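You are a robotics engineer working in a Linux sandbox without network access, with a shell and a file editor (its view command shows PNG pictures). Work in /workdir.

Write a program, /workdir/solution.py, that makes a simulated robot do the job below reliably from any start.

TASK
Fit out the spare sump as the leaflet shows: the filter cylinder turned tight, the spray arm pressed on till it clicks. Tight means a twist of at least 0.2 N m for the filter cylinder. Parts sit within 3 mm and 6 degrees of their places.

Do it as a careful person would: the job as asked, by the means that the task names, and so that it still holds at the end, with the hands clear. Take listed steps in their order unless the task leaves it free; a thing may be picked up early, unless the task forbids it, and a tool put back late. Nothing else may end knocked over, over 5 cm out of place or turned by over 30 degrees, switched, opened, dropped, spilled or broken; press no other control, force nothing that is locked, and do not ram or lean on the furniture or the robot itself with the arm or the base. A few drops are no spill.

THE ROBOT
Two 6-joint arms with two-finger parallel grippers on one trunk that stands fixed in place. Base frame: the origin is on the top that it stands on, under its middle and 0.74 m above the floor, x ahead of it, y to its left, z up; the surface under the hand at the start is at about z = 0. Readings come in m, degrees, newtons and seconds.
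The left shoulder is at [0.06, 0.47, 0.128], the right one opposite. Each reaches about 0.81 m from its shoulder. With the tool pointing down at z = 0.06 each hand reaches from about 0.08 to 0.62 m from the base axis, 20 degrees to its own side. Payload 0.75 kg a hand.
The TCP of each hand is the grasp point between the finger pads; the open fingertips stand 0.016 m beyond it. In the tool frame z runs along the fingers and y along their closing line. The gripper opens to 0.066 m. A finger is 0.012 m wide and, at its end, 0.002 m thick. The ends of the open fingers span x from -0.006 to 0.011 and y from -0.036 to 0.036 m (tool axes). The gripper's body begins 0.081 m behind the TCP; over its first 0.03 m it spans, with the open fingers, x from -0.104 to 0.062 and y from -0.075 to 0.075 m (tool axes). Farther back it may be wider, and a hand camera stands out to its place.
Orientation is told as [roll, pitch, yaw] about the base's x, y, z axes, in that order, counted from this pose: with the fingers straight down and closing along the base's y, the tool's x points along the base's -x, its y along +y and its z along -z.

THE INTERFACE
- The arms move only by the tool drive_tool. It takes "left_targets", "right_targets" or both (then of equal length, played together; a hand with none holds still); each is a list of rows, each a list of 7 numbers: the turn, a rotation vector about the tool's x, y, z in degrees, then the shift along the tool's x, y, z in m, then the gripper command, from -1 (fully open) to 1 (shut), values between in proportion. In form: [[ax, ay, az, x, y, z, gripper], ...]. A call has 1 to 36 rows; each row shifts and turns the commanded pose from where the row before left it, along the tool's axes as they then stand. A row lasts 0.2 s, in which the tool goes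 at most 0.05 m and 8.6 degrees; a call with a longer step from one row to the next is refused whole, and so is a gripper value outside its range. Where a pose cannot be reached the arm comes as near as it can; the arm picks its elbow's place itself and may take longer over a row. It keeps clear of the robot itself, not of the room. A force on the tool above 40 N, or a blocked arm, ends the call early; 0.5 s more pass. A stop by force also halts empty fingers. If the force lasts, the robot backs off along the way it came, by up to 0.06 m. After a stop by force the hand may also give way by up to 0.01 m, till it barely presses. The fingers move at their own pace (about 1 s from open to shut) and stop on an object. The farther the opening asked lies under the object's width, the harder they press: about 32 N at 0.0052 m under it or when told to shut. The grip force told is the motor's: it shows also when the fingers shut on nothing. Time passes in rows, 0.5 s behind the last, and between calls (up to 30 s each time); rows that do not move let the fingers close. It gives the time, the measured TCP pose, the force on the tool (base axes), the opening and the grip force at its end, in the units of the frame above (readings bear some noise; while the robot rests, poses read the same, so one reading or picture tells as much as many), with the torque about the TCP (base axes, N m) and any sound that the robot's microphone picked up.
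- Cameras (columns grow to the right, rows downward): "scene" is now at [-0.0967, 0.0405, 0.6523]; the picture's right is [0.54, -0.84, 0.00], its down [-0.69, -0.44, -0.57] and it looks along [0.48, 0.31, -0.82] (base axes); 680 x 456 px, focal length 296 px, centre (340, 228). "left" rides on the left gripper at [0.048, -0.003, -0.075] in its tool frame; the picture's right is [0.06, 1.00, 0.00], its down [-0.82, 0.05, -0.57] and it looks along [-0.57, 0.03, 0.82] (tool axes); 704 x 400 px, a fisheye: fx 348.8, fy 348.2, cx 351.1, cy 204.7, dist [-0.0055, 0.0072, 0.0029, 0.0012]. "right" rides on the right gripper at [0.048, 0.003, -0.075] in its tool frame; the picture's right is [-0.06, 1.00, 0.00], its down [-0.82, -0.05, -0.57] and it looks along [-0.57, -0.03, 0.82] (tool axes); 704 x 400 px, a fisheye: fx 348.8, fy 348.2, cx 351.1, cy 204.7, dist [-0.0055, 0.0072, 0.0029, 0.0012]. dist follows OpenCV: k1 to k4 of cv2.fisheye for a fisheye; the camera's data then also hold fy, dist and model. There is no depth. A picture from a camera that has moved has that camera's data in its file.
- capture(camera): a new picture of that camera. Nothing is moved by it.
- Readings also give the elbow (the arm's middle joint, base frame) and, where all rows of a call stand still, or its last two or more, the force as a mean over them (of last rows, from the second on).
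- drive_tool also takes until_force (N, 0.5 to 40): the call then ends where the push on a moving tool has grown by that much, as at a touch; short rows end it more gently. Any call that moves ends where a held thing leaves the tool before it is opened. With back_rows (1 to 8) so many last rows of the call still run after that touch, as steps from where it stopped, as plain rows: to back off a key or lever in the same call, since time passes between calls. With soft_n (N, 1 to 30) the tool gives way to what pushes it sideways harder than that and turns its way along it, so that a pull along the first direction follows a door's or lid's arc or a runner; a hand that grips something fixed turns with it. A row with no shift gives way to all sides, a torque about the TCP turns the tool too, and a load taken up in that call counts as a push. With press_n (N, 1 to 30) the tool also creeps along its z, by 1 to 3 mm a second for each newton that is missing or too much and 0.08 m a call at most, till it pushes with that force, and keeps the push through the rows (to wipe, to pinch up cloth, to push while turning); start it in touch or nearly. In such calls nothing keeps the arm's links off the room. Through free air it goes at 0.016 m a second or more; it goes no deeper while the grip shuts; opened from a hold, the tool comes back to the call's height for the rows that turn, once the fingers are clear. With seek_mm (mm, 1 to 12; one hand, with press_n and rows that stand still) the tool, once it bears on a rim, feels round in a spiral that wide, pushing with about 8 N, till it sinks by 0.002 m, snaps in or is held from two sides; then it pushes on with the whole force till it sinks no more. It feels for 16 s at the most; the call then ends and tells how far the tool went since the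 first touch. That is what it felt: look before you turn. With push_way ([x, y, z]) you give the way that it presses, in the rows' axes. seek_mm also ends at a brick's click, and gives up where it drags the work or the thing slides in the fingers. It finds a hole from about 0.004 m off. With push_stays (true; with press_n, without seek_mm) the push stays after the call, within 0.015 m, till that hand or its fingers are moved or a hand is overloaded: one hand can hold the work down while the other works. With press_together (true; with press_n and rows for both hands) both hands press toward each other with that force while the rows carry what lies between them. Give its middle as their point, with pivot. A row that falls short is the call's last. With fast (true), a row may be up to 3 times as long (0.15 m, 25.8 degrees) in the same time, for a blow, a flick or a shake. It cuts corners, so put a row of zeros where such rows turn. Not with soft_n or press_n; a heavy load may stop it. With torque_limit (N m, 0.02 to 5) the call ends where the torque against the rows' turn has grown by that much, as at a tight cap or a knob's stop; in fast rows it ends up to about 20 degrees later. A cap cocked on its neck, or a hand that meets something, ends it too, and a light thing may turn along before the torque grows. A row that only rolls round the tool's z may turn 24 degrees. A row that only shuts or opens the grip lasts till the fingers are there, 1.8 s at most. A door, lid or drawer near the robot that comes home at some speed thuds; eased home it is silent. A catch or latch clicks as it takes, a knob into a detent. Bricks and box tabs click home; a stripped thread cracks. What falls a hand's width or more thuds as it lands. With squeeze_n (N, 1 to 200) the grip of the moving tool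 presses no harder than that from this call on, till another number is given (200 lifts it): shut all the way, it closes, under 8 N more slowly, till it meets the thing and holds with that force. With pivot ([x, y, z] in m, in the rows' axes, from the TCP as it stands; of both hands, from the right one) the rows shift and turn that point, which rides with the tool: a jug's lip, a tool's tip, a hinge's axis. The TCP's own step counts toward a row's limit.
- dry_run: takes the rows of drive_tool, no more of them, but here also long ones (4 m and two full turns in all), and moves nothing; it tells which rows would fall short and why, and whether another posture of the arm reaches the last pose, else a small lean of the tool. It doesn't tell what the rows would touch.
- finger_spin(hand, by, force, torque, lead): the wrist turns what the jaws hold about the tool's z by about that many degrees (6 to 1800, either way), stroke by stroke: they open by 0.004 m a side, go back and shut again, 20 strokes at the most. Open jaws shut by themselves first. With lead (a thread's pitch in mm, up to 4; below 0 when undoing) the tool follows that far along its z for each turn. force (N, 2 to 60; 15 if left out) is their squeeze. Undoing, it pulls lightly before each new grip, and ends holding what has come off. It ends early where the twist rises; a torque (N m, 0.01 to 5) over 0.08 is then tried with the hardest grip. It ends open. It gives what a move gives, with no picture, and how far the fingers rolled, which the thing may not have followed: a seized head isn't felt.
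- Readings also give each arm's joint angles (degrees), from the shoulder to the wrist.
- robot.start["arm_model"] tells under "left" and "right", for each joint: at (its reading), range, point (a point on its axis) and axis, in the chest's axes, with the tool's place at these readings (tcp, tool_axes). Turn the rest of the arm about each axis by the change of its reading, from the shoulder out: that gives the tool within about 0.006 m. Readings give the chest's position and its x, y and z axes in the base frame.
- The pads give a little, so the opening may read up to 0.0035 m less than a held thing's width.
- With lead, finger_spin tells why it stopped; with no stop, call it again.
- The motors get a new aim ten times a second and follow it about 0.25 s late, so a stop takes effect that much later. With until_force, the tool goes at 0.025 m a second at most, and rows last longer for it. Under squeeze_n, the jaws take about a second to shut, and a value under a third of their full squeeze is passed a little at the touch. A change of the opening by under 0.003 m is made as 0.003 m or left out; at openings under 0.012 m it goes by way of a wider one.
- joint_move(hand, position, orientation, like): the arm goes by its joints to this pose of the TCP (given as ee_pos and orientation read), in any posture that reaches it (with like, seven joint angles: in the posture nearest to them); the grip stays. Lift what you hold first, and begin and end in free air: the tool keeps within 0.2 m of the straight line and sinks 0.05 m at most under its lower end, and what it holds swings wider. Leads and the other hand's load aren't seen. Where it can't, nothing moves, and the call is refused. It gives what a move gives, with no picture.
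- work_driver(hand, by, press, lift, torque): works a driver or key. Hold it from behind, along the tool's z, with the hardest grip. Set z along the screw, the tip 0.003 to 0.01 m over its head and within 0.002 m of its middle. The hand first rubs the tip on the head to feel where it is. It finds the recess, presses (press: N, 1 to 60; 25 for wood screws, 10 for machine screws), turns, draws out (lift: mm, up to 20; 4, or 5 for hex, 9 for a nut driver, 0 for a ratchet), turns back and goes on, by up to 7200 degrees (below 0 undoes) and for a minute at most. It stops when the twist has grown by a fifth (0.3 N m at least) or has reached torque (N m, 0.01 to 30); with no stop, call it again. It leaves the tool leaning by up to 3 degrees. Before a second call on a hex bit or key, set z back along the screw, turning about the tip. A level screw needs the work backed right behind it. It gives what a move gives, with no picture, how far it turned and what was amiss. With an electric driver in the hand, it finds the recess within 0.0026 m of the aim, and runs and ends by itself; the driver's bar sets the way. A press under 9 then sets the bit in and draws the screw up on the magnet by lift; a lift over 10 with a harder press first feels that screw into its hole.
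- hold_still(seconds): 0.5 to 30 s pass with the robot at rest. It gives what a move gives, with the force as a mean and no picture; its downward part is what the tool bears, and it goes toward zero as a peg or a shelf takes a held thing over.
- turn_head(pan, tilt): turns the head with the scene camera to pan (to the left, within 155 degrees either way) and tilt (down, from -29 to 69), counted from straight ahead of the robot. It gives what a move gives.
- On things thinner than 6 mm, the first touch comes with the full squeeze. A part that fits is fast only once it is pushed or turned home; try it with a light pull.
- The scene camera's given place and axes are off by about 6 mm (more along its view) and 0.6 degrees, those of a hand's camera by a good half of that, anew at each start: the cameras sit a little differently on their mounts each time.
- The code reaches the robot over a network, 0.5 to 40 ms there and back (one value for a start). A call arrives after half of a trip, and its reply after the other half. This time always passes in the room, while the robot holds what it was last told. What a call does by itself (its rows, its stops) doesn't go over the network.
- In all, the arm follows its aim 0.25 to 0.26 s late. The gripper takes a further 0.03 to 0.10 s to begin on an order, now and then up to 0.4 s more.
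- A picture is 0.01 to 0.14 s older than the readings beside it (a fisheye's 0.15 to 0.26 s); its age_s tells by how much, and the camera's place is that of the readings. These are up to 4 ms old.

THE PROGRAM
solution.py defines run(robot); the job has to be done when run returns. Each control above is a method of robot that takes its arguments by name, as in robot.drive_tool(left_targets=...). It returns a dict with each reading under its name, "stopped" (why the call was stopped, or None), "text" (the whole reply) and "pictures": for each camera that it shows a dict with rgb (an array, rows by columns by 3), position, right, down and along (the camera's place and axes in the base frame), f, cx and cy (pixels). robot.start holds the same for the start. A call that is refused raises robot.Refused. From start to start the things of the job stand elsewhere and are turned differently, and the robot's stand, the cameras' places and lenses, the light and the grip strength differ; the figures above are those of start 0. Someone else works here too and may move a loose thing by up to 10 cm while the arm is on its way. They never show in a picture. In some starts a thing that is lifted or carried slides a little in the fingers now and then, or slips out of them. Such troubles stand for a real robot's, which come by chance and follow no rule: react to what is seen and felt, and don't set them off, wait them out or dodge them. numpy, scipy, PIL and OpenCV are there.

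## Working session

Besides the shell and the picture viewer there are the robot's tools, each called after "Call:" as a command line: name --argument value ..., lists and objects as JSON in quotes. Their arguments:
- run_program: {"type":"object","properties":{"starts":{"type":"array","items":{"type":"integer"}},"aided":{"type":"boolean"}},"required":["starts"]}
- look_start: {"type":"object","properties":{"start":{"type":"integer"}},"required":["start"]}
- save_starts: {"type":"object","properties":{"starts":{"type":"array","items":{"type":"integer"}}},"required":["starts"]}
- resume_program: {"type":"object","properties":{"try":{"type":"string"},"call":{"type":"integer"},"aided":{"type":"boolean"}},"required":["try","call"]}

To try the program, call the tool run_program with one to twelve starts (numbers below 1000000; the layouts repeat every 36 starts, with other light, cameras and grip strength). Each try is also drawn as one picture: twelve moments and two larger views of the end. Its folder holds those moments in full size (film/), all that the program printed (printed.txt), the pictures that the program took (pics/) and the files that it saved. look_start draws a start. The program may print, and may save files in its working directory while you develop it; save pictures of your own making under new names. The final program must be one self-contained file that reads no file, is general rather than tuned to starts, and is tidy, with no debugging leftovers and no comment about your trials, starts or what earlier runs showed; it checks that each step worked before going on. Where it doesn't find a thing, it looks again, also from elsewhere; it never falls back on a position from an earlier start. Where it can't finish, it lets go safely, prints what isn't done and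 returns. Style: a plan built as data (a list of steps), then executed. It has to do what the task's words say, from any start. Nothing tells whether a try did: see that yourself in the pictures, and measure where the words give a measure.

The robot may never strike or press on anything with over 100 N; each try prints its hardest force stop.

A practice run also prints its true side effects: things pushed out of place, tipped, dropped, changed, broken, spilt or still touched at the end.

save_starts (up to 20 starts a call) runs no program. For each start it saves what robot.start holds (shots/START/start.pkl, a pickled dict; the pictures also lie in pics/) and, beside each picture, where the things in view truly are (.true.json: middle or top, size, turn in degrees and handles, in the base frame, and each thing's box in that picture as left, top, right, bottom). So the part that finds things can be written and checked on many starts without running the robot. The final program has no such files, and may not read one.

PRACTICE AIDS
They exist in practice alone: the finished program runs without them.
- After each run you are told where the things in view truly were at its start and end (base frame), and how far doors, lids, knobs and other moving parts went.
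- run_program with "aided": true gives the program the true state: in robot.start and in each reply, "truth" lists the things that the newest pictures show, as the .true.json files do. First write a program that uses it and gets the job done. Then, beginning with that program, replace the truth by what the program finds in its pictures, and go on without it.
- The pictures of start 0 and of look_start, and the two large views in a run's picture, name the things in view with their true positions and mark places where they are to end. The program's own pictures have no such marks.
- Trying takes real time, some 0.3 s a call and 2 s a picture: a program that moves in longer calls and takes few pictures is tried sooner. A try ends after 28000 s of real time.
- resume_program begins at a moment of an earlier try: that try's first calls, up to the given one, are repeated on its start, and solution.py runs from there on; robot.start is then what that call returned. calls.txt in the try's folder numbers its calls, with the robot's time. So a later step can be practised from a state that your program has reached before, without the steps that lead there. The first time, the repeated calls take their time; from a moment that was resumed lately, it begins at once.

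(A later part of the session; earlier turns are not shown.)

```bash
cd /workdir && ls && wc -l src/*.py && cat runs/018_start2/log.txt | head -150
```

```text
all_ba.pkl
all_ba3.pkl
ba.py
ba2.py
ba3.py
ba_all.py
ba_fing.py
ba_sump.py
cal.pkl
core.py
exp
fitsio.py
kin0.py
lib0.py
mk.py
mont.py
pics
runs
sd.py
shots
showlog.py
solution.py
src
start0
sump_ba.pkl
t1.py
t10.py
t11.py
t12.py
t13.py
t14.py
t15.py
t16.py
t2.py
t3.py
t4.py
t5.py
t6.py
t7.py
t8.py
t9.py
tab.py
v
vis0.py
  125 src/a_head.py
  237 src/b_shapes.py
  166 src/c_vision.py
   65 src/d_kin.py
  236 src/e_arm.py
  144 src/f_survey.py
  196 src/g_plan.py
  324 src/h_job.py
 1493 total
== #0 0s get_bearings
 #5 SURVEY [('leaf', 518, -157, -2), ('leaf', 395, -691, 0), ('leaf', 544, 534, -2), ('sump', 316, -159, -87), ('scre', 291, 76, 168), ('arm', 351, -312, -2), ('cyli', 436, -403, 0), ('bask', 349, -477, 100), ('ring', 264, -380, 0)]
  #5 route right n16 to [ 291. -190.  220.] worst 0.0
    d-1 #8 fingers 1.00 n80 [-1.3 -1.7  3.6  0.1  0.2 -0. ] 
    d0 #8 sump 0.93 n193 [ 23.6 -10.5   0.6  -1.9  -4.4  -2.7] 
      -> [ 309.1 -156.2   -0.8] z[-0.1  0.1] yaw-90.6 slack [-0.2 -0.  -0.   4.5  1.3 -0.4]
  #8 route right n11 to [ 319. -195.  200.] worst 0.0
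    d0 #11 fingers 1.00 n80 [ 0.4 -1.6  3.9 -0.1  0.2 -0. ] 
    d1 #11 sump 0.89 n184 [ 1.4  2.3 -0.8  0.1 -0.1  0.1] 
      -> [ 308.9 -154.7   -0.4] z[-0.1 -0. ] yaw-89.6 slack [-0.2 -0.1 -0.   4.5  1.4 -1.4]
  #11 route right n22 to [ 268. -152.  190.] worst 0.0
    d1 #14 fingers 0.99 n79 [-3.4 -0.2  3.3  0.2 -0.1  0.1] 
    d2 #14 sump 0.97 n185 [-0.7 -0.  -0.5 -0.  -0.1 -0.1] 
      -> [ 307.1 -156.1   -0.3] z[-0.  0.] yaw-89.5 slack [-0.2 -0.2  0.1  4.6  1.5 -1.7]
== #14 10s fit flat filter screen
 #14 HOLD flat filter screen right direct=True w0.0456 z0.013 yaw-132 tilt-12 cost0.4 at [282.2  78.6   0. ] z[0. 0.] yaw168.0
  #14 route right n43 to [304.  51. 118.] worst 0.1
    d2 #18 fingers 0.99 n79 [-0.7  2.4  3.7 -0.2 -0.2  0.1] 
    d3 #18 r screen 0.98 n124 [-0.3  0.3 -0.2  0.   0.2  2.3]  T([0.289, 0.066, 0.011], 171.0, 0)
      -> [271.6  74.3   0. ] z[0.2 0. ] yaw-9.5 slack [-0.2 -0.3  0.2  4.5  1.4 -1.9]
 #18 HOLD flat filter screen right direct=True w0.0456 z0.013 yaw-130 tilt-12 cost0.4 at [271.6  74.3   0. ] z[0. 0.] yaw-9.5
  #18 route right n4 to [216.  61. 118.] worst 0.0
    d4 #21 r screen 0.95 n91 [-0.2 -0.7 -0.4 -0.  -0.   0.9]  T([0.289, 0.066, 0.011], 171.0, 0)
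      -> [271.3  73.4  -0.2] z[-0. -0.] yaw-98.7 slack [-0.2 -0.4  0.3  4.5  1.4 -1.8]
 #21 HOLD flat filter screen right direct=True w0.0456 z0.013 yaw-99 tilt-20 cost1.0 at [271.3  73.4   0. ] z[0. 0.] yaw-98.7
  #21 route right n61 to [271.  74. 113.] worst 0.0
    d5 #25 r screen 0.98 n238 [-0.2  0.4  0.1 -0.1  0.3  0. ]  T([0.289, 0.066, 0.011], 171.0, 0)
      -> [271.6  74.    0.1] z[0.1 0.1] yaw171.6 slack [-0.2 -0.3  0.2  4.5  1.4 -2.1]
== #25 13s take flat filter screen
  #26 None ['right hand out of reach, approached as far as the arm can: row 2 (row 2: joint 6 at its end (1 is at the shoulder); short by 0.009 m and 4.0 degrees)']
    d6 #28 r screen 0.95 n230 [0.  0.  0.1 0.1 0.2 0.1]  T([0.289, 0.066, 0.011], 171.0, 0)
      -> [271.7  74.    0.1] z[ 0.1 -0. ] yaw171.9 slack [-0.2 -0.3  0.2  4.5  1.4 -2.3]
  #29 None ['right hand out of reach, approached as far as the arm can: row 1 (row 1: joint 6 at its end (1 is at the shoulder); short by 0.007 m and 5.0 degrees)']
    d7 #31 r screen 0.96 n232 [-0.  -0.2  0.1 -0.   0.1 -0.1]  T([0.289, 0.066, 0.011], 171.0, 0)
      -> [271.8  73.8   0.1] z[0.1 0. ] yaw171.9 slack [-0.2 -0.3  0.2  4.5  1.4 -2.4]
  #32 None ['right hand out of reach, approached as far as the arm can: row 1 (row 1: joint 6 at its end (1 is at the shoulder); short by 0.005 m and 3.0 degrees)']
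  #33 None ['right hand out of reach, approached as far as the arm can: row 1 (row 1: joint 6 at its end (1 is at the shoulder); short by 0.005 m and 3.0 degrees)']
  #34 None ['right hand out of reach, approached as far as the arm can: row 1 (row 1: joint 6 at its end (1 is at the shoulder); short by 0.005 m and 3.0 degrees)']
  #35 None ['right hand out of reach, approached as far as the arm can: row 1 (row 1: joint 6 at its end (1 is at the shoulder); short by 0.004 m and 3.0 degrees)']
  #36 None ['right hand out of reach, approached as far as the arm can: row 1 (row 1: joint 6 at its end (1 is at the shoulder); short by 0.004 m and 3.0 degrees)']
  #37 None ['right hand out of reach, approached as far as the arm can: row 1 (row 1: joint 6 at its end (1 is at the shoulder); short by 0.005 m and 3.0 degrees)']
  #38 None ['right hand out of reach, approached as far as the arm can: row 1 (row 1: joint 6 at its end (1 is at the shoulder); short by 0.004 m and 3.0 degrees)']
  #39 None ['right hand out of reach, approached as far as the arm can: row 1 (row 1: joint 6 at its end (1 is at the shoulder); short by 0.004 m and 3.0 degrees)']
   #39 settle(8) [-13.7  -0.4  66.4   2.5   0.1  80.1]
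  #40 None ['right hand out of reach, approached as far as the arm can: row 1 (row 1: joint 6 at its end (1 is at the shoulder); short by 0.003 m and 2.0 degrees)']
  #42 None ['right hand out of reach, approached as far as the arm can: row 18 (row 18: joint 6 at its end (1 is at the shoulder); short by 0.005 m and 2.0 degrees)']
  #44 None ['right hand out of reach, approached as far as the arm can: row 3 (row 3: joint 6 at its end (1 is at the shoulder); short by 0.003 m and 3.0 degrees)']
  #45 None ['right hand out of reach, approached as far as the arm can: row 1 (row 1: joint 6 at its end (1 is at the shoulder); short by 0.003 m and 3.0 degrees)']
  #47 None ['right hand out of reach, approached as far as the arm can: row 1 (row 1: joint 6 at its end (1 is at the shoulder); short by 0.003 m and 3.0 degrees)']
  #48 None ['right hand out of reach, approached as far as the arm can: row 1 (row 1: joint 6 at its end (1 is at the shoulder); short by 0.003 m and 3.0 degrees)']
  #49 None ['right hand out of reach, approached as far as the arm can: row 1 (row 1: joint 6 at its end (1 is at the shoulder); short by 0.003 m and 3.0 degrees)']
  #50 None ['right hand out of reach, approached as far as the arm can: row 2 (row 2: joint 6 at its end (1 is at the shoulder); short by 0.003 m and 3.0 degrees)']
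  #51 None ['right hand out of reach, approached as far as the arm can: row 2 (row 2: joint 6 at its end (1 is at the shoulder); short by 0.003 m and 3.0 degrees)']
   #51 settle(8) [ 37.5 -47.9  21.2  22.5   0.7  53.3]
   #52 open 0.0 0.0 F [ 2.3  7.  10.4] [-1.76  0.74 -0.14] [343.9  21.1  41.5] z[ 4.4 31.4] yaw36.9
   #53 open 0.064 0.0642 F [3.3 7.1 8.3] [-1.31  0.76 -0.24] [344.   21.1  41.6] z[ 4.4 31.4] yaw36.9
  #54 stopped in row 4 (right hand): the force on the tool passed its limit at 43 N (the readings are from after the stop); the commanded pose is now the measured one []
!! Trouble as I try to lay the flat filter screen into the sump: the right arm was stopped: stopped in row 4 (right hand): the force on the tool passed its limit at 43 N (the readings are from after the stop); the commanded pose is now the measured one.
== #54 13s recover
== #54 13s fit flat filter screen
 #54 HOLD flat filter screen right direct=True w0.0456 z0.013 yaw-128 tilt-12 cost0.4 at [271.8  73.8   0. ] z[0. 0.] yaw171.9
  #54 route right n68 to [296.  48. 118.] worst 5.9
  #55 stopped in row 11 (right hand): the arm was blocked; the commanded pose is now the measured one []
!! Trouble as I try to lay the flat filter screen into the sump: the right arm was stopped: stopped in row 11 (right hand): the arm was blocked; the commanded pose is now the measured one.
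== #55 14s recover
== #55 14s fit flat filter screen
 #55 HOLD flat filter screen right direct=True w0.0456 z0.013 yaw-128 tilt-12 cost0.4 at [271.8  73.8   0. ] z[0. 0.] yaw171.9
  #55 route right n60 to [296.  48. 118.] worst 5.3
    d8 #59 r screen 0.90 n124 [-2.3  0.3  0.1  0.   0.   1. ]  T([0.318, 0.057, 0.011], 170.0, 0)
      -> [301.6  65.5   0.1] z[ 0. -0.] yaw-7.1 slack [-0.3 -0.3  0.2  4.5  1.4 -2.4]
 #59 HOLD flat filter screen right direct=True w0.0456 z0.013 yaw-97 tilt-6 cost0.3 at [301.6  65.5   0. ] z[0. 0.] yaw-7.1
  #59 route right n61 to [260.  56. 120.] worst 0.0
    d9 #63 r screen 0.99 n212 [-0.3  0.4 -0.  -0.1 -0.1 -1.8]  T([0.318, 0.057, 0.011], 170.0, 0)
      -> [301.3  65.9  -0. ] z[-0.1  0.1] yaw171.1 slack [-0.3 -0.3  0.2  4.5  1.4 -2.4]
 #63 HOLD flat filter screen right direct=True w0.0456 z0.013 yaw66 tilt12 cost0.4 at [301.3  65.9   0. ] z[0. 0.] yaw171.1
  #63 route right n31 to [333.  42. 119.] worst 0.0
    d10 #66 r screen 0.98 n203 [ 0.1 -1.1  0.1 -0.  -0.1  0.1]  T([0.318, 0.057, 0.011], 170.0, 0)
      -> [301.4  64.8   0.1] z[-0.1  0. ] yaw171.2 slack [-0.3 -0.3  0.2  4.5  1.4 -2.4]
== #66 17s take flat filter screen
    d11 #69 r screen 0.98 n188 [ 0.  -0.   0.3 -0.1  0.  -0.2]  T([0.318, 0.057, 0.011], 170.0, 0)
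      -> [301.5  64.8   0.2] z[0. 0.] yaw171.0 slack [-0.3 -0.3  0.2  4.5  1.4 -2.4]
    d12 #72 r screen 0.96 n182 [-0.2  0.   0.4 -0.1  0.  -0.2]  T([0.318, 0.057, 0.011], 170.0, 0)
      -> [301.4  65.    0.4] z[0.  0.1] yaw170.8 slack [-0.3 -0.3  0.2  4.5  1.4 -2.4]
   #79 settle(7) [ 0.2  0.5  0.5 -0.2  0.2  0.1]
   #81 settle(0) [ 1.3 -0.3 -1.2  0.2  0.  -0.3]
   #82 open 0.0 0.0448 F [-1.2 -1.2  2.3] [-0.09  0.24 -0.02] [342.4  60.1  20.1] z[ 4.7 11. ] yaw-114.5
    d13 #84 r screen 1.00 n135 [-0.3 -0.2  0.6  0.  -0.  -0.1]  T([0.318, 0.057, 0.011], 170.0, 0)
      -> [302.2  64.8   0.5] z[-0. -0.] yaw170.7 slack [-0.3 -0.2  0.1  4.5  1.4 -2.4]
== #85 18s set_in
  #85 route right n34 to [ 305. -116.  189.] worst 0.1
    d14 #88 r screen 0.86 n119 [-0.  -0.  -0.1  0.   0.1  0. ]  T([0.304, -0.158, 0.185], -88.0, 3)
    d15 #88 r screen 0.86 n119 [-0.  -0.  -0.1  0.   0.1  0. ]  T([0.304, -0.158, 0.185], -88.0, 3)
    load slide [-0.   0.   0.1 -0.  -0.1 -0. ] gap 0.0448
    d16 #88 sump 0.93 n13 [ 0.9  0.6 -0.3  0.1 -0.1  0. ] 
    d17 #91 r screen 0.85 n120 [-0.1  0.  -0.1  0.   0.  -0.1]  T([0.322, -0.167, 0.167], -90.0, 0)
    d18 #91 r screen 0.85 n120 [-0.1  0.  -0.1  0.   0.  -0.1]  T([0.322, -0.167, 0.167], -90.0, 0)
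    load slide [-0.1  0.   0.1  0.  -0.1  0.1] gap 0.0448
    d19 #91 sump 0.81 n29 [ 0.2  0.7 -0.5  0.3 -0.4  0.2] 
      -> [ 307.7 -155.5   -0.4] z[-0.4 -0.3] yaw-88.5 slack [-0.3 -0.3  0.1  4.5  1.4 -2.5]
   #100 settle(8) [-0.1 -1.2  0.4 -0.2  0.2 -0.2]
   #119 lower 72 from 168.6 False [ 304.8 -115.8   95.9] z[-11.1   2.8] yaw-13.9 F [3.2 0.8 1.7] [ 0.6 -0.3] foot 76.3  T([0.319, -0.165, 0.086], -90.0, 0)
   #121 lower 15 from 95.9 True [ 304.7 -115.9   92.3] z[-11.1   2.7] yaw-14.0 F [ 3.5  0.7 11.6]  foot 72.7  T([0.319, -0.165, 0.083], -90.0, 0)
   #123 open 0.0568 0.0566 F [ 0.6  0.2 -0.5] [-0.01 -0.02 -0.07] [ 300.9 -112.9   92.6] z[-11.2   3. ] yaw-13.3
    d20 #126 sump 0.71 n94 [1.7 0.9 0.  0.2 0.  0.3] 
      -> [ 308.8 -155.6    0. ] z[-0.  -0.1] yaw-88.6 slack [-0.3 -0.3  0.2  4.5  1.4 -2.2]
    d21 #126 r screen 0.56 n74 [-0.2  0.5  0.1 -0.  -0.3 -0.7]  T([0.319, -0.165, 0.083], -90.0, 0)
  INSPECT flat filter screen [-0.1 -1.4 72.7] z[-0.1 -0.2] yaw-1.0
== #126 19s fit filter cylinder
 #126 HOLD filter cylinder right direct=True w0.056 z0.059 yaw90 tilt-0 cost0.0 at [ 427.1 -401.     0. ] z[0. 0.] yaw0.0
  #126 route right n15 to [ 427. -398.  167.] worst 0.1
    d22 #129 cylinder 0.83 n91 [-0.5 -1.6 -0.2  0.  -0.1  1.3]  T([0.45, -0.415, 0.034], -75.0, 0)
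      -> [ 444.5 -402.5   -0.2] z[-0.1 -0. ] yaw1.3 slack [-0.2 -0.3  0.1  4.5  1.4 -2.2]
== #129 25s take filter cylinder
    d23 #132 cylinder 0.68 n85 [-0.5 -0.4  0.   0.  -0.   2.1]  T([0.45, -0.415, 0.034], -75.0, 0)
      -> [ 443.9 -402.9    0. ] z[-0. -0.] yaw2.1 slack [-0.2 -0.3  0.1  4.5  1.4 -2.2]
    d24 #135 cylinder 0.73 n93 [ 0.  -0.3  0.7 -0.1 -0.2 -5.6]  T([0.45, -0.415, 0.034], -75.0, 0)
      -> [ 443.7 -403.1    0.7] z[-0.2  0.1] yaw-5.6 slack [-0.2 -0.3  0.2  4.5  1.4 -2.2]
   #138 settle(3) [ 0.3 -0.1 -0.  -0.  -0.1 -0.4]
   #142 settle(2) [-0.4  0.4 -1.1 -0.   0.4  0.2]
   #143 open 0.0 0.0559 F [-3.6 -1.4 -0.2] [-0.01 -0.05  0.  ] [ 443.4 -398.7   66.6] z[-0.2  0.1] yaw-90.0
    d25 #145 cylinder 0.90 n101 [-0.1  0.3  1.3  0.  -0.  -0.6]  T([0.45, -0.414, 0.034], -75.0, 0)
      -> [ 443.5 -402.9    1.2] z[-0. -0.] yaw-0.6 slack [-0.2 -0.3  0.2  4.5  1.4 -2.2]
== #146 25s set_in
  #146 route right n38 to [ 310. -200.  169.] worst 0.1
    d26 #150 cylinder 0.81 n91 [ 0.2 -0.6 -0.2 -0.6 -0.2  0. ]  T([0.313, -0.211, 0.121], 137.0, 3)
    d27 #150 cylinder 0.81 n91 [ 0.2 -0.6 -0.2 -0.6 -0.2  0. ]  T([0.313, -0.211, 0.121], 137.0, 3)
    load slide [-0.6 -0.1  0.2  0.1 -0.7  0. ] gap 0.0559
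    d28 #150 sump 0.82 n54 [ 0.2  0.3  0.1  0.  -0.  -0.1] 
      -> [ 307.5 -156.1    0.1] z[-0. -0.] yaw-88.8 slack [-0.2 -0.3  0.3  4.5  1.3 -2.2]
    d29 #153 cylinder 0.80 n89 [ 0.4 -0.7 -0.2 -0.7 -0.4 -0. ]  T([0.321, -0.206, 0.123], 136.0, 0)
    d30 #153 cylinder 0.80 n89 [ 0.4 -0.7 -0.2 -0.7 -0.4 -0. ]  T([0.321, -0.206, 0.123], 136.0, 0)
    load slide [-0.8 -0.   0.2 -0.  -0.8 -0. ] gap 0.0559
    d31 #153 sump 0.81 n57 [-0.2  0.3  0.1  0.1 -0.  -0.1] 
      -> [ 307.1 -156.1    0.1] z[-0. -0.] yaw-88.9 slack [-0.2 -0.3  0.3  4.5  1.4 -2.2]
   #159 settle(5) [ 0.2 -0.4 -0.4 -0.  -0.1 -0.1]
   #162 lower 11 from 147.5 False [ 310.9 -200.7  137.7] z[0.2 0.1] yaw121.0 F [ 0.4 -0.4  1. ] [ 0.8 -0.7] foot 72.4  T([0.32, -0.206, 0.106], 136.0, 0)
   #174 lower 58 from 137.7 True [ 310.6 -200.    92.4] z[ 0.1 -0.2] yaw121.0 F [-3.1 -0.3  7.6]  foot 27.1  T([0.32, -0.205, 0.061], 136.0, 0)
   #176 open 0.066 0.0657 F [ 0.3  0.6 -2.5] [ 0.07 -0.03 -0.04] [ 313.6 -202.8   92.7] z[ 0.2 -0.2] yaw120.4
    d32 #179 sump 1.00 n56 [ 0.   0.   0.2  0.1  0.  -0. ] 
      -> [ 307.3 -156.4    0.1] z[ 0.  -0.1] yaw-88.8 slack [-0.2 -0.3  0.3  4.5  1.3 -2.2]
    d33 #179 cylinder 0.84 n96 [ 0.8 -0.6 -1.  -0.4 -0.6 -0. ]  T([0.32, -0.205, 0.061], 136.0, 0)
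  INSPECT filter cylinder [40.6  0.7 26.1] z[-0.5 -0.6] yaw-60.1
== #179 26s tighten
 STROKE [-135. -150. -165. -180.  165.  150.  135.  120.]
  #179 route right n36 to [ 307. -196.  134.] worst 0.0
    #180 drive 36 [ 313.  -193.1  144. ] z[1.6 1. ] yaw-44.3 F [1.8 0.7 1.6] [-0.03  0.02 -0.06]
    d34 #182 sump 1.00 n98 [ 0.7 -0.1 -0.2  0.2 -0.1 -0.1] 
      -> [ 307.9 -156.5   -0.2] z[-0.1 -0.1] yaw-88.9 slack [-0.2 -0.3  0.3  4.5  1.4 -2.2]
    #183 drive 4 [ 306.9 -197.9  100.8] z[-0.6 -0.8] yaw-43.8 F [0.3 1.2 2.2] [-0.09 -0.02 -0.02]
    #184 drive 1 [ 306.8 -197.8  106.2] z[-0.6 -0.5] yaw-43.7 F [ 0.6  0.6 -2.6] [-0.04 -0.02  0.  ]
```

```bash
cd /workdir && cat src/a_head.py src/b_shapes.py
```

```text
"""Fit out the spare sump: screen, filter cylinder, strainer basket, bearing ring, spray arm.

The head camera finds the parts roughly. The hand cameras then fit edge models of the parts,
which gives their place relative to the fingers and also calibrates the arms' joint readings.
Lengths are in metres, angles in radians, and a pose is a 4 x 4 matrix in the base frame.
"""
from dataclasses import dataclass
from typing import Callable

import cv2
import numpy as np
from scipy.ndimage import map_coordinates, maximum_filter
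from scipy.spatial import cKDTree
from scipy.spatial.transform import Rotation

DEG = np.pi / 180
UP = np.array([0.0, 0.0, 1.0])


class Trouble(Exception):
    """A step did not work as it should."""


# ---------------------------------------------------------------- poses

def turn(vector):
    return Rotation.from_rotvec(vector).as_matrix()


def turn_vector(matrix):
    return Rotation.from_matrix(matrix).as_rotvec()


def pose(place=(0, 0, 0), axes=None):
    out = np.eye(4)
    out[:3, 3] = place
    if axes is not None:
        out[:3, :3] = axes
    return out


def upright(x, y, z=0.0, yaw=0.0):
    return pose((x, y, z), turn(UP * yaw))


def squared(axes):
    u, _, v = np.linalg.svd(axes)
    return u @ v


def inverse(t):
    return pose(-t[:3, :3].T @ t[:3, 3], t[:3, :3].T)


def carry(t, points):
    return np.asarray(points) @ t[:3, :3].T + t[:3, 3]


def nudged(t, step):
    """The pose shifted by step[:3] and turned in place by step[3:], in base axes."""
    return pose(t[:3, 3] + step[:3], turn(step[3:]) @ t[:3, :3])


def raised(t, height):
    return pose(t[:3, 3] + UP * height, t[:3, :3])


def backed(tool, distance):
    return tool @ pose((0, 0, -distance))


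def offset(start, end):
    """The step for which nudged(start, step) is end."""
    return np.r_[end[:3, 3] - start[:3, 3], turn_vector(end[:3, :3] @ start[:3, :3].T)]


def shifted_nudge(lever):
    """The matrix that turns a nudge of a body into that of a point riding on it at this lever."""
    out = np.eye(6)
    out[:3, 3:] = np.cross(np.eye(3), lever).T
    return out


def spread(*deviations):
    return np.diag(np.square(deviations))


def yaw_of(t):
    return np.arctan2(t[1, 0], t[0, 0])


def bearing(start, end):
    return np.arctan2(end[1] - start[1], end[0] - start[0])


def lean_of(t):
    return np.arccos(np.clip(t[2, 2], -1, 1))


def wrapped(angle, period=2 * np.pi):
    return (angle + period / 2) % period - period / 2


def length(vector):
    return np.linalg.norm(vector, axis=-1)


def unit(vector):
    return vector / (length(vector)[..., None] + 1e-12)


def grid(*axes):
    return np.stack(np.meshgrid(*axes, indexing="ij"), -1).reshape(-1, len(axes))


def span(half, step):
    count = int(np.ceil(half / step - 1e-9))
    return np.arange(-count, count + 1) * step




def block(*sides, step=0.015):
    """Points all through a box, given its (low, high) along each axis."""
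    return grid(*(np.linspace(low, high, int(np.ceil((high - low) / step)) + 1) for low, high in sides))
# ---------------------------------------------------------------- what the parts look like

CHANNELS = np.array([[1 / 3, 1 / 3, 1 / 3], [-1, 0, 1], [1, 0, 0], [0, 0, 1]], np.float32)
LIGHT, BLUENESS, RED, BLUE = range(4)
RISES, FALLS, EITHER = 1, -1, 0        # what the channel does outward across an edge
FAR, NEAR, ALL = -1, 1, 0              # on which side of the thing, for the camera, it shows
EDGE = np.dtype([("at", float, 3), ("along", float, 3), ("out", float, 3),
                 ("channel", int), ("sign", int), ("side", int)])


def edge_points(at, along, out, channel, sign, side):
    points = np.zeros(len(at), EDGE)
    points["at"], points["along"], points["out"] = at, along, out
    points["channel"], points["sign"], points["side"] = channel, sign, side
    return points


def circle(radius, z, channel, sign, side=ALL, x=0.0, y=0.0, count=40, keep=None):
    angle = (np.arange(count) + 0.5) * 2 * np.pi / count
    out = np.c_[np.cos(angle), np.sin(angle), np.zeros(count)]
    if keep is not None:
        out = out[keep(out)]
    return edge_points(radius * out + (x, y, z), np.cross(UP, out), out, channel, sign, side)


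def line(start, end, out, channel, sign, side=ALL, count=10):
    at = np.linspace(start, end, count + 2)[1:-1]
    return edge_points(at, unit(at[-1] - at[0]), unit(np.array(out, float)), channel, sign, side)


def beyond_both(first, second):
    """The signed distance from a solid, given those from two of its faces that meet squarely."""
    outside = np.hypot(np.maximum(first, 0), np.maximum(second, 0))
    return outside + np.minimum(np.maximum(first, second), 0)


@dataclass
class Drum:
    """An upright solid cylinder with round holes (x, y, radius) through it."""
    radius: float
    low: float
    high: float
    x: float = 0.0
    y: float = 0.0
    holes: tuple = ()

    def hides(self, points, eye, grow):
        ray = eye - points
        rise = np.where(abs(ray[:, 2]) < 1e-9, 1e-9, ray[:, 2])
        ends = (np.array([[self.low - grow], [self.high + grow]]) - points[:, 2]) / rise
        first, last = np.clip(ends.min(0), 0, 1), np.clip(ends.max(0), 0, 1)
        start, ray = points[:, :2], ray[:, :2]
        closest = (((self.x, self.y) - start) * ray).sum(1) / ((ray ** 2).sum(1) + 1e-12)
        closest = start + np.clip(closest, first, last)[:, None] * ray
        hit = (last > first) & (length(closest - (self.x, self.y)) < self.radius + grow)
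        for x, y, radius in self.holes:
            widest = np.maximum(*(length(start + s[:, None] * ray - (x, y)) for s in (first, last)))
            hit &= widest > radius - grow
        return hit

    def distance(self, points):
        aside = length(points[..., :2] - (self.x, self.y)) - self.radius
        above = np.maximum(points[..., 2] - self.high, self.low - points[..., 2])
        return beyond_both(aside, above)

    def corners(self):
        rims = (circle(self.radius, z, 0, 0, x=self.x, y=self.y, count=8 + int(300 * self.radius))
                for z in (self.low, self.high))
        return np.concatenate([rim["at"] for rim in rims])


@dataclass
class Card:
    """A card that stands on the y axis and leans back, with the space beneath it."""
    half_width: float
    deep: float
    high: float
    foot: float

    def before(self, points):
        return points @ unit(np.array([-self.high, 0, self.deep]))

    def hides(self, points, eye, grow):
        behind, ahead = -self.before(points), self.before(eye)
        crossing = points + (eye - points) * (behind / (behind + ahead + 1e-12))[:, None]
        return ((behind > 0.001) & (abs(crossing[:, 1]) < self.half_width + grow)
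                & (crossing[:, 2] < self.high + grow))

    def distance(self, points):
        x, y, z = np.moveaxis(points, -1, 0)
        outside = np.max([self.before(points), x - self.deep, z - self.high], 0)
        return beyond_both(outside, abs(y) - self.half_width)

    def corners(self):
        side = (0, 0), (self.deep, self.high), (self.foot, 0)
        return np.array([(x, way * self.half_width, z) for x, z in side for way in (1, -1)])


@dataclass(eq=False)
class Shape:
    """A thing in its own frame: the origin under its middle, z up."""
    name: str
    edges: np.ndarray
    solids: list
    period: float = 0.0    # the turn after which it looks the same; 0 if it is round

    def __post_init__(self):
        self.edges = np.concatenate(self.edges)
        self.height = max(solid.high for solid in self.solids)
        self.corners = np.concatenate([solid.corners() for solid in self.solids])
        self.radius = length(self.corners[:, :2]).max()

    def distance(self, place, points):
        local = carry(inverse(place), points)
        return np.min([solid.distance(local) for solid in self.solids], 0)


# The sump's and the screen's x axis runs from the spindle to the bore.
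BORE_X, SPINDLE_X = 0.04, -0.04
BORE_FLOOR, DISH_FLOOR, RIM_TOP, SHOULDER, SPINDLE_TOP = 0.022, 0.072, 0.0785, 0.116, 0.145
NOZZLES = [(way * x, way * y) for way in (1, -1)
           for x, y in ((0.045, 0.004), (0.072, -0.004), (0.098, 0.003), (0.124, -0.002))]

SUMP = Shape("sump", [
    circle(0.096, RIM_TOP, BLUENESS, FALLS, FAR, count=120),
    circle(0.0266, DISH_FLOOR, LIGHT, RISES, x=BORE_X, count=60),
    circle(0.0266, BORE_FLOOR + 0.0004, LIGHT, RISES, x=BORE_X),
    circle(0.0074, SPINDLE_TOP, LIGHT, RISES, x=SPINDLE_X, count=30),
    circle(0.0154, SHOULDER, LIGHT, EITHER, x=SPINDLE_X, count=24),
], [
    Drum(0.096, 0.0, DISH_FLOOR, holes=((BORE_X, 0, 0.0266),)),
    Drum(0.096, DISH_FLOOR, RIM_TOP, holes=((0, 0, 0.090),)),
    Drum(0.0154, DISH_FLOOR, SHOULDER, x=SPINDLE_X),
    Drum(0.011, SHOULDER, SPINDLE_TOP, x=SPINDLE_X),
    *(Drum(0.026, 0.0, 0.012, x, y) for x, y in grid((-0.078, 0.078), (-0.063, 0.063))),
], 2 * np.pi)

SCREEN = Shape("flat filter screen", [
    circle(0.0885, 0.002, RED, RISES, count=90),
    circle(0.083, 0.002, BLUE, FALLS, count=90),
    circle(0.0264, 0.002, BLUENESS, EITHER, x=BORE_X),
    circle(0.0234, 0.0202, LIGHT, RISES, FAR, x=SPINDLE_X),
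    circle(0.0234, 0.0202, LIGHT, EITHER, NEAR, x=SPINDLE_X),
    circle(0.0182, 0.0202, LIGHT, EITHER, x=SPINDLE_X),
], [
    Drum(0.0885, 0.0, 0.002, holes=((BORE_X, 0, 0.0264), (SPINDLE_X, 0, 0.0182))),
    Drum(0.0234, 0.002, 0.0202, x=SPINDLE_X, holes=((SPINDLE_X, 0, 0.0182),)),
], 2 * np.pi)

CYLINDER = Shape("filter cylinder", [
    circle(0.0292, 0.067, BLUENESS, FALLS, FAR, count=60),
    circle(0.0292, 0.0512, BLUENESS, FALLS, NEAR, count=60),
    circle(0.0224, 0.067, BLUENESS, RISES, NEAR, count=60),
    circle(0.0224, 0.0523, BLUENESS, RISES, FAR, count=60),
    circle(0.0257, 0.0, RED, RISES, NEAR),
], [
    Drum(0.0257, 0.0, 0.0512, holes=((0, 0, 0.0224),)),
    Drum(0.0292, 0.0512, 0.067, holes=((0, 0, 0.0224),)),
])

BASKET = Shape("strainer basket", [
    circle(0.026, 0.0405, BLUE, FALLS, FAR, count=60),
    circle(0.026, 0.0385, BLUE, FALLS, NEAR, count=60),
    circle(0.0178, 0.0405, BLUE, RISES, NEAR),
    circle(0.0186, 0.0, BLUE, FALLS, NEAR),
    *(line((-0.02, y, 0.055), (0.02, y, 0.055), (0, y, 0), BLUE, FALLS, count=14)
      for y in (0.0056, -0.0056)),
], [
    Drum(0.0186, 0.0, 0.0385),
    Drum(0.026, 0.0385, 0.0405),
    *(Drum(0.0056, 0.0405, 0.055, x=x) for x in np.linspace(-0.016, 0.016, 7)),
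], np.pi)

RING = Shape("bearing ring", [
    circle(0.0185, 0.012, RED, RISES, FAR),
    circle(0.0185, 0.0, RED, RISES, NEAR),
    circle(0.012, 0.012, RED, FALLS, NEAR, count=30),
    circle(0.012, 0.0, RED, FALLS, FAR, count=30),
], [Drum(0.0185, 0.0, 0.012, holes=((0, 0, 0.012),))])

SPRAY_ARM = Shape("spray arm", [
    circle(0.024, 0.0227, BLUENESS, FALLS, FAR, keep=lambda out: abs(out[:, 1]) > 0.75),
    circle(0.024, 0.0, BLUENESS, FALLS, NEAR, keep=lambda out: abs(out[:, 1]) > 0.75),
    circle(0.024, 0.0227, LIGHT, EITHER),
    *(circle(0.0044, 0.017, BLUENESS, FALLS, x=x, y=y, count=10) for x, y in NOZZLES),
    *(line((0.03 * a, 0.018 * b, 0.0148), (0.12 * a, 0.0123 * b, 0.0148), (0, b, 0),
           BLUENESS, FALLS, FAR, count=12) for a in (1, -1) for b in (1, -1)),
], [
    Drum(0.024, 0.0, 0.0227),
    *(Drum(0.0195 - 0.06 * abs(x), 0.003, 0.015, x=x) for x in np.linspace(-0.124, 0.124, 18)),
], np.pi)

LEAFLET = Shape("leaflet", [
    line((0, -0.21, 0), (0, 0.21, 0), (-1, 0, 0), BLUENESS, FALLS, count=24),
    line((0.151, -0.21, 0.265), (0.151, 0.21, 0.265), (0.5, 0, 0.87), LIGHT, FALLS, count=14),
    *(line((0, y, 0), (0.151, y, 0.265), (0, y, 0), BLUE, FALLS, count=16) for y in (0.21, -0.21)),
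], [Card(0.21, 0.151, 0.265, 0.193)], 2 * np.pi)


def finger_shape(gap):
    """The outline of both fingertips in the tool frame, as the hand's own camera sees it."""
    edges = []
    for way in (1, -1):
        outer, corner, inner, outer_root, inner_root = (
            (x, way * (gap / 2 + y), z) for x, y, z in (
                (0.0085, 0.0017, 0.016), (0.0084, 0.0001, 0.016), (-0.0015, 0.0001, 0.016),
                (0.0157, 0.0172, -0.02), (-0.0179, 0.0046, -0.03)))
        edges += [line(outer, outer_root, (1, 0.3 * way, 0.3), LIGHT, RISES, count=16),
                  line(corner, inner, (0, -way, 0.3), LIGHT, RISES, count=8),
                  line(inner, inner_root, (-0.3, -way, 0), LIGHT, RISES, count=16)]
    return Shape("fingers", edges, [Drum(0.0, 0.0, 0.0)])


# One finger as two convex pieces (blade and knuckle); y counts outward from its pad.
FINGER_PIECES = [
    np.array([(0.0085, 0, 0.016), (0.0085, 0.0017, 0.016), (-0.0015, 0, 0.016),
              (0.0187, 0.024, -0.035), (-0.030, 0.008, -0.064), (0.0, 0.04, -0.06)]),
    np.array([(x, y, z) for x, z in ((0.02, -0.03), (0.027, -0.036), (0.031, -0.045), (0.03, -0.07),
                                     (0.0, -0.07)) for y in (0.004, 0.033)]),
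]



# The room that the hand takes up, in the tool frame.
FINGER_POINTS = np.concatenate([
    np.linspace((0.0085, 0.002, 0.016), (0.0187, 0.024, -0.035), 5),
    np.linspace((-0.0015, 0.002, 0.016), (-0.030, 0.01, -0.064), 6),
    np.linspace((0.02, 0.006, -0.03), (0.02, 0.033, -0.03), 3),
    block((0.0, 0.03), (0.004, 0.033), (-0.075, -0.042)),
])
HAND_POINTS = np.concatenate([
    block((-0.022, 0.022), (-0.075, 0.075), (-0.1, -0.081), step=0.022),     # rail
    block((0.038, 0.062), (-0.011, 0.011), (-0.088, -0.064), step=0.024),    # camera
    block((-0.106, -0.04), (-0.023, 0.023), (-0.15, -0.09), step=0.03),      # housing opposite it
    block((-0.03, 0.03), (-0.03, 0.03), (-0.22, -0.085), step=0.03),         # motor and wrist
])
FOREARM_RADIUS = 0.035
```

```bash
cd /workdir && cat src/e_arm.py
```

```text
# ---------------------------------------------------------------- moving an arm

WIDEST = 0.066
SHUT = 0.0
JITTER = np.array([0.05, 0.05, 0.08, 0.1, 0.1, 0.2]) * DEG
SLACK_DOUBT = np.array([1.2, 1.2, 1.2, 2.5, 2.0, 2.0]) * DEG
MODEL_DOUBT = spread(*[0.0013] * 3, *[0.4 * DEG] * 3)
ON_TABLE = np.eye(6)[:, [0, 1, 5]]
TOUCH = 5.0    # newtons beyond the joints' friction


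@dataclass
class Load:
    """What the fingers hold."""
    shape: Shape
    place: np.ndarray    # in the tool frame
    width: float


class Arm:
    """One arm with its gripper and camera. Poses are true ones, as well as they are known.

    The joints stand off their readings by a slack. It is estimated, together with the sump's
    place as this arm sees it, by a Kalman filter that every fitted picture feeds.
    """

    def __init__(self, robot, side):
        self.robot, self.side = robot, side
        self.linkage = Linkage(robot.start, side)
        self.slack = np.zeros(6)
        self.sump = None
        self.doubt = spread(*SLACK_DOUBT, 0.015, 0.015, 5 * DEG)
        self.heading = np.zeros(6)
        self.opening = WIDEST
        self.load = None
        self.mounts = []
        self.heard_click = False
        self.take_reading(robot.start)

    def take_reading(self, reply):
        told = {key[len(self.side) + 1:]: value for key, value in reply.items()
                if key.startswith(self.side)}
        axes = Rotation.from_euler("xyz", told["orientation"], degrees=True).as_matrix()
        self.told_tool = pose(told["ee_pos"], axes @ TOOL_DOWN)
        joints = np.radians(told["joint angles"])[MOVING_JOINTS]
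        finer = self.linkage.solve(self.told_tool, joints)
        self.told_joints = joints if finer is None else finer
        self.gap = told["finger_gap"]
        self.force, self.torque = np.array(told["ft_force"]), np.array(told["torque"])
        self.reply = reply
        self.heard_click |= "click" in reply["text"]

    @property
    def joints(self):
        return self.told_joints + self.slack

    @property
    def tool(self):
        return self.linkage.forward(self.joints)[0]

    def drive(self, steps, **options):
        """Play these steps, each a pose relative to the one before."""
        grip = float(np.clip(1 - 2 * self.opening / WIDEST, -1, 1))
        rows = [[*np.degrees(turn_vector(step[:3, :3])).tolist(), *step[:3, 3].tolist(), grip]
                for step in steps]
        for first in range(0, len(rows), 36):
            targets = {self.side + "_targets": rows[first:first + 36]}
            self.take_reading(self.robot.drive_tool(**targets, **options))
            if self.reply["stopped"]:
                self.heading = np.zeros(6)
                self.check_load()
                if not options:
                    raise Trouble(f"the {self.side} arm was stopped: {self.reply['stopped']}")
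                return
        self.check_load()

    def check_load(self):
        if self.load is not None and self.gap < self.load.width - 0.005:
            name, self.load = self.load.shape.name, None
            raise Trouble(f"the {name} slipped out of the fingers")

    def follow(self, path):
        """Go through these close-set postures, each joint's aim leading it by its stiction."""
        joints = self.joints
        reach = length(self.tool[:2, 3] - self.linkage.shoulder[:2])
        stiction = np.array([0.26, 0.04 + 1.2 * reach, 0.28, 0.08, 0.12, 0.24]) * DEG
        aims = [self.linkage.forward(joints + self.heading * stiction)[0]]
        for ahead in path:
            self.heading = np.where(abs(ahead - joints) > JITTER, np.sign(ahead - joints), self.heading)
            joints = ahead
            aims.append(self.linkage.forward(joints + self.heading * stiction)[0])
        self.drive([inverse(before) @ after for before, after in zip(aims, aims[1:])])

    def move(self, target, stride=0.02):
        """Take the tool to the target along a straight line."""
        start, path = self.tool, [self.joints]
        way = offset(start, target)
        count = max(length(way[:3]) / stride, length(way[3:]) / min(6 * DEG, 5 * stride))
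        for share in np.linspace(0, 1, int(count) + 2)[1:]:
            path.append(self.linkage.solve(nudged(start, share * way), path[-1]))
            if path[-1] is None:
                raise Trouble(f"the {self.side} arm can't reach that far")
        self.follow(path[1:])

    def sweep(self, postures):
        """Close-set postures along straight lines in joint space, from the present one on."""
        path = [self.joints]
        for goal in postures:
            slope = self.linkage.forward((path[-1] + goal) / 2)[1] * (goal - path[-1])
            count = max(length(slope[:3].sum(1)) / 0.025, length(slope[3:].sum(1)) / (5.5 * DEG),
                        abs(goal - path[-1]).max() / (5.5 * DEG))
            path.extend(np.linspace(path[-1], goal, int(count) + 2)[1:])
        return path[1:]

    def settle(self, target, within=0.0007):
        """Correct the hand's pose until the readings say that it has arrived."""
        for _ in range(8):
            miss = offset(self.tool, target)
            if max(length(miss[:2]), abs(miss[2]) / 2, length(miss[3:]) / 15) < within:
                break
            self.move(target, 0.01)

    def lower(self, depth, line=None, step=0.004):
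        """Go straight down by this much at most; True if the hand came to bear on something.

        line: a pose on whose vertical to stay. Without it the hand leaves itself to be guided.
        """
        floor, pushes = self.tool[2, 3] - depth, [max(self.force[2], 0.0) + 1.5]
        while self.tool[2, 3] > floor + 0.001:
            target = (self.tool if line is None else line).copy()
            target[2, 3] = max(self.tool[2, 3] - step, floor - 0.001)
            self.move(target, 0.002)
            if self.force[2] > np.median(pushes) + TOUCH:
                return True
            pushes.append(self.force[2])
        return False

    def set_opening(self, opening):
        self.opening = opening
        self.drive([np.eye(4)] * 3)

    def release(self):
        """Open the fingers just clear of what they hold; gives the pose at which it is left."""
        load, self.load = self.load, None
        place = self.tool @ load.place
        self.set_opening(min(WIDEST, load.width + 0.012))
        return place

    def room_taken(self, joints, gap, load):
        """Points on the hand, its load and the forearm at this posture, with their radii."""
        tool, _, axles = self.linkage.forward(joints)
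        finger = FINGER_POINTS + (0, gap / 2, 0)
        points = [HAND_POINTS, finger, finger * (1, -1, 1)]
        if load is not None:
            points.append(carry(load.place, load.shape.corners))
        points = carry(tool, np.concatenate(points))
        forearm = np.linspace(axles[ELBOW], axles[4], 12)[4:]
        return np.r_[points, forearm], np.r_[np.zeros(len(points)), [FOREARM_RADIUS] * len(forearm)]

    def picture(self):
        """A view from the hand's camera, taken at rest."""
        self.take_reading(self.robot.hold_still(seconds=0.5))
        self.check_load()
        view = View(self.robot.capture(camera=self.side)["pictures"][self.side])
        if self.load is None and len(self.mounts) < 4:
            self.find_mount(view)
        view.camera = self.tool @ self.mount
        for piece in FINGER_PIECES:
            for way in (1, -1):
                view.cover(carry(self.tool, (piece + (0, self.gap / 2, 0)) * (1, way, 1)), 4)
        return view

    def find_mount(self, view):
        """Note where the camera truly sits on the hand, from how it sees the open fingers."""
        fingers = finger_shape(self.gap)
        place, _ = view.search(fingers, self.told_tool, 0.012, 0.018)
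        fit = view.refine(fingers, place, spread(*[0.005] * 3, *[0.35 * DEG] * 3),
                          expected=self.told_tool)
        if fit.good:
            self.mounts.append(inverse(fit.pose) @ view.camera)
        elif not self.mounts:
            raise Trouble(f"the {self.side} camera doesn't show the fingers")

    @property
    def mount(self):
        first = self.mounts[0]
        return nudged(first, np.median([offset(first, mount) for mount in self.mounts], 0))

    def sighting(self, place, fixed):
        """How the seen pose of a thing depends on the filter's state, and its covariance."""
        tool, slope, _ = self.linkage.forward(self.joints)
        lever = shifted_nudge(place[:3, 3] - tool[:3, 3])
        link = np.c_[-lever @ slope, ON_TABLE * fixed]
        doubt = link @ self.doubt @ link.T + lever @ MODEL_DOUBT @ lever.T
        if not fixed:
            doubt += ON_TABLE @ spread(0.02, 0.02, 0.3) @ ON_TABLE.T
        return link, doubt

    def learn(self, view, fit, expected, fixed):
        """Feed a fit to the filter; gives the fitted pose as the corrected arm sees it."""
        link, doubt = self.sighting(expected, fixed)
        gain = self.doubt @ link.T @ np.linalg.inv(doubt)
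        left_over = np.linalg.inv(fit.information + np.linalg.inv(doubt))
        change = gain @ offset(expected, fit.pose)
        self.doubt = self.doubt - gain @ (doubt - left_over) @ gain.T
        self.slack = self.slack + change[:6]
        if self.sump is not None:
            self.sump = nudged(self.sump, ON_TABLE @ change[6:])
        seen = inverse(view.camera) @ fit.pose
        view.camera = self.tool @ self.mount
        return view.camera @ seen

    def locate(self, view, shape, guess, reach, others, turns=(0.0,)):
        """The pose of the sump or of a thing that stands on the table near the guess, or None."""
        fixed = shape is SUMP
        blur = np.sqrt(self.sighting(guess, fixed)[1][2, 2])
        start, _ = view.search(shape, guess, reach, 2 * blur if blur > 0.003 else 0.0, turns, others)
        expected = guess if fixed else upright(*start[:2, 3], 0, yaw_of(start))
        fit = view.refine(shape, start, self.sighting(expected, fixed)[1], others, expected)
        if not fit.good:
            return None
        place = self.learn(view, fit, expected, fixed)
        if not shape.period:
            place = place @ upright(0, 0, 0, yaw_of(guess) - yaw_of(place))
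        return place

    def measure_load(self, view, others):
        """Where the load sits in the tool frame, as far as it can slide between flat pads."""
        shape, tool = self.load.shape, self.tool
        expected = tool @ self.load.place
        to_base = shifted_nudge(expected[:3, 3] - tool[:3, 3]) @ np.kron(np.eye(2), tool[:3, :3])
        doubt = to_base @ spread(0.004, 0.0005, 0.004, 0.5 * DEG, 6 * DEG, DEG) @ to_base.T
        fit = max((view.refine(shape, start, doubt, others, expected)
                   for start in (expected, view.search(shape, expected, 0.008, 0.008, others=others)[0])),
                  key=lambda fit: fit.support)
        return inverse(tool) @ fit.pose if fit.good else None
```

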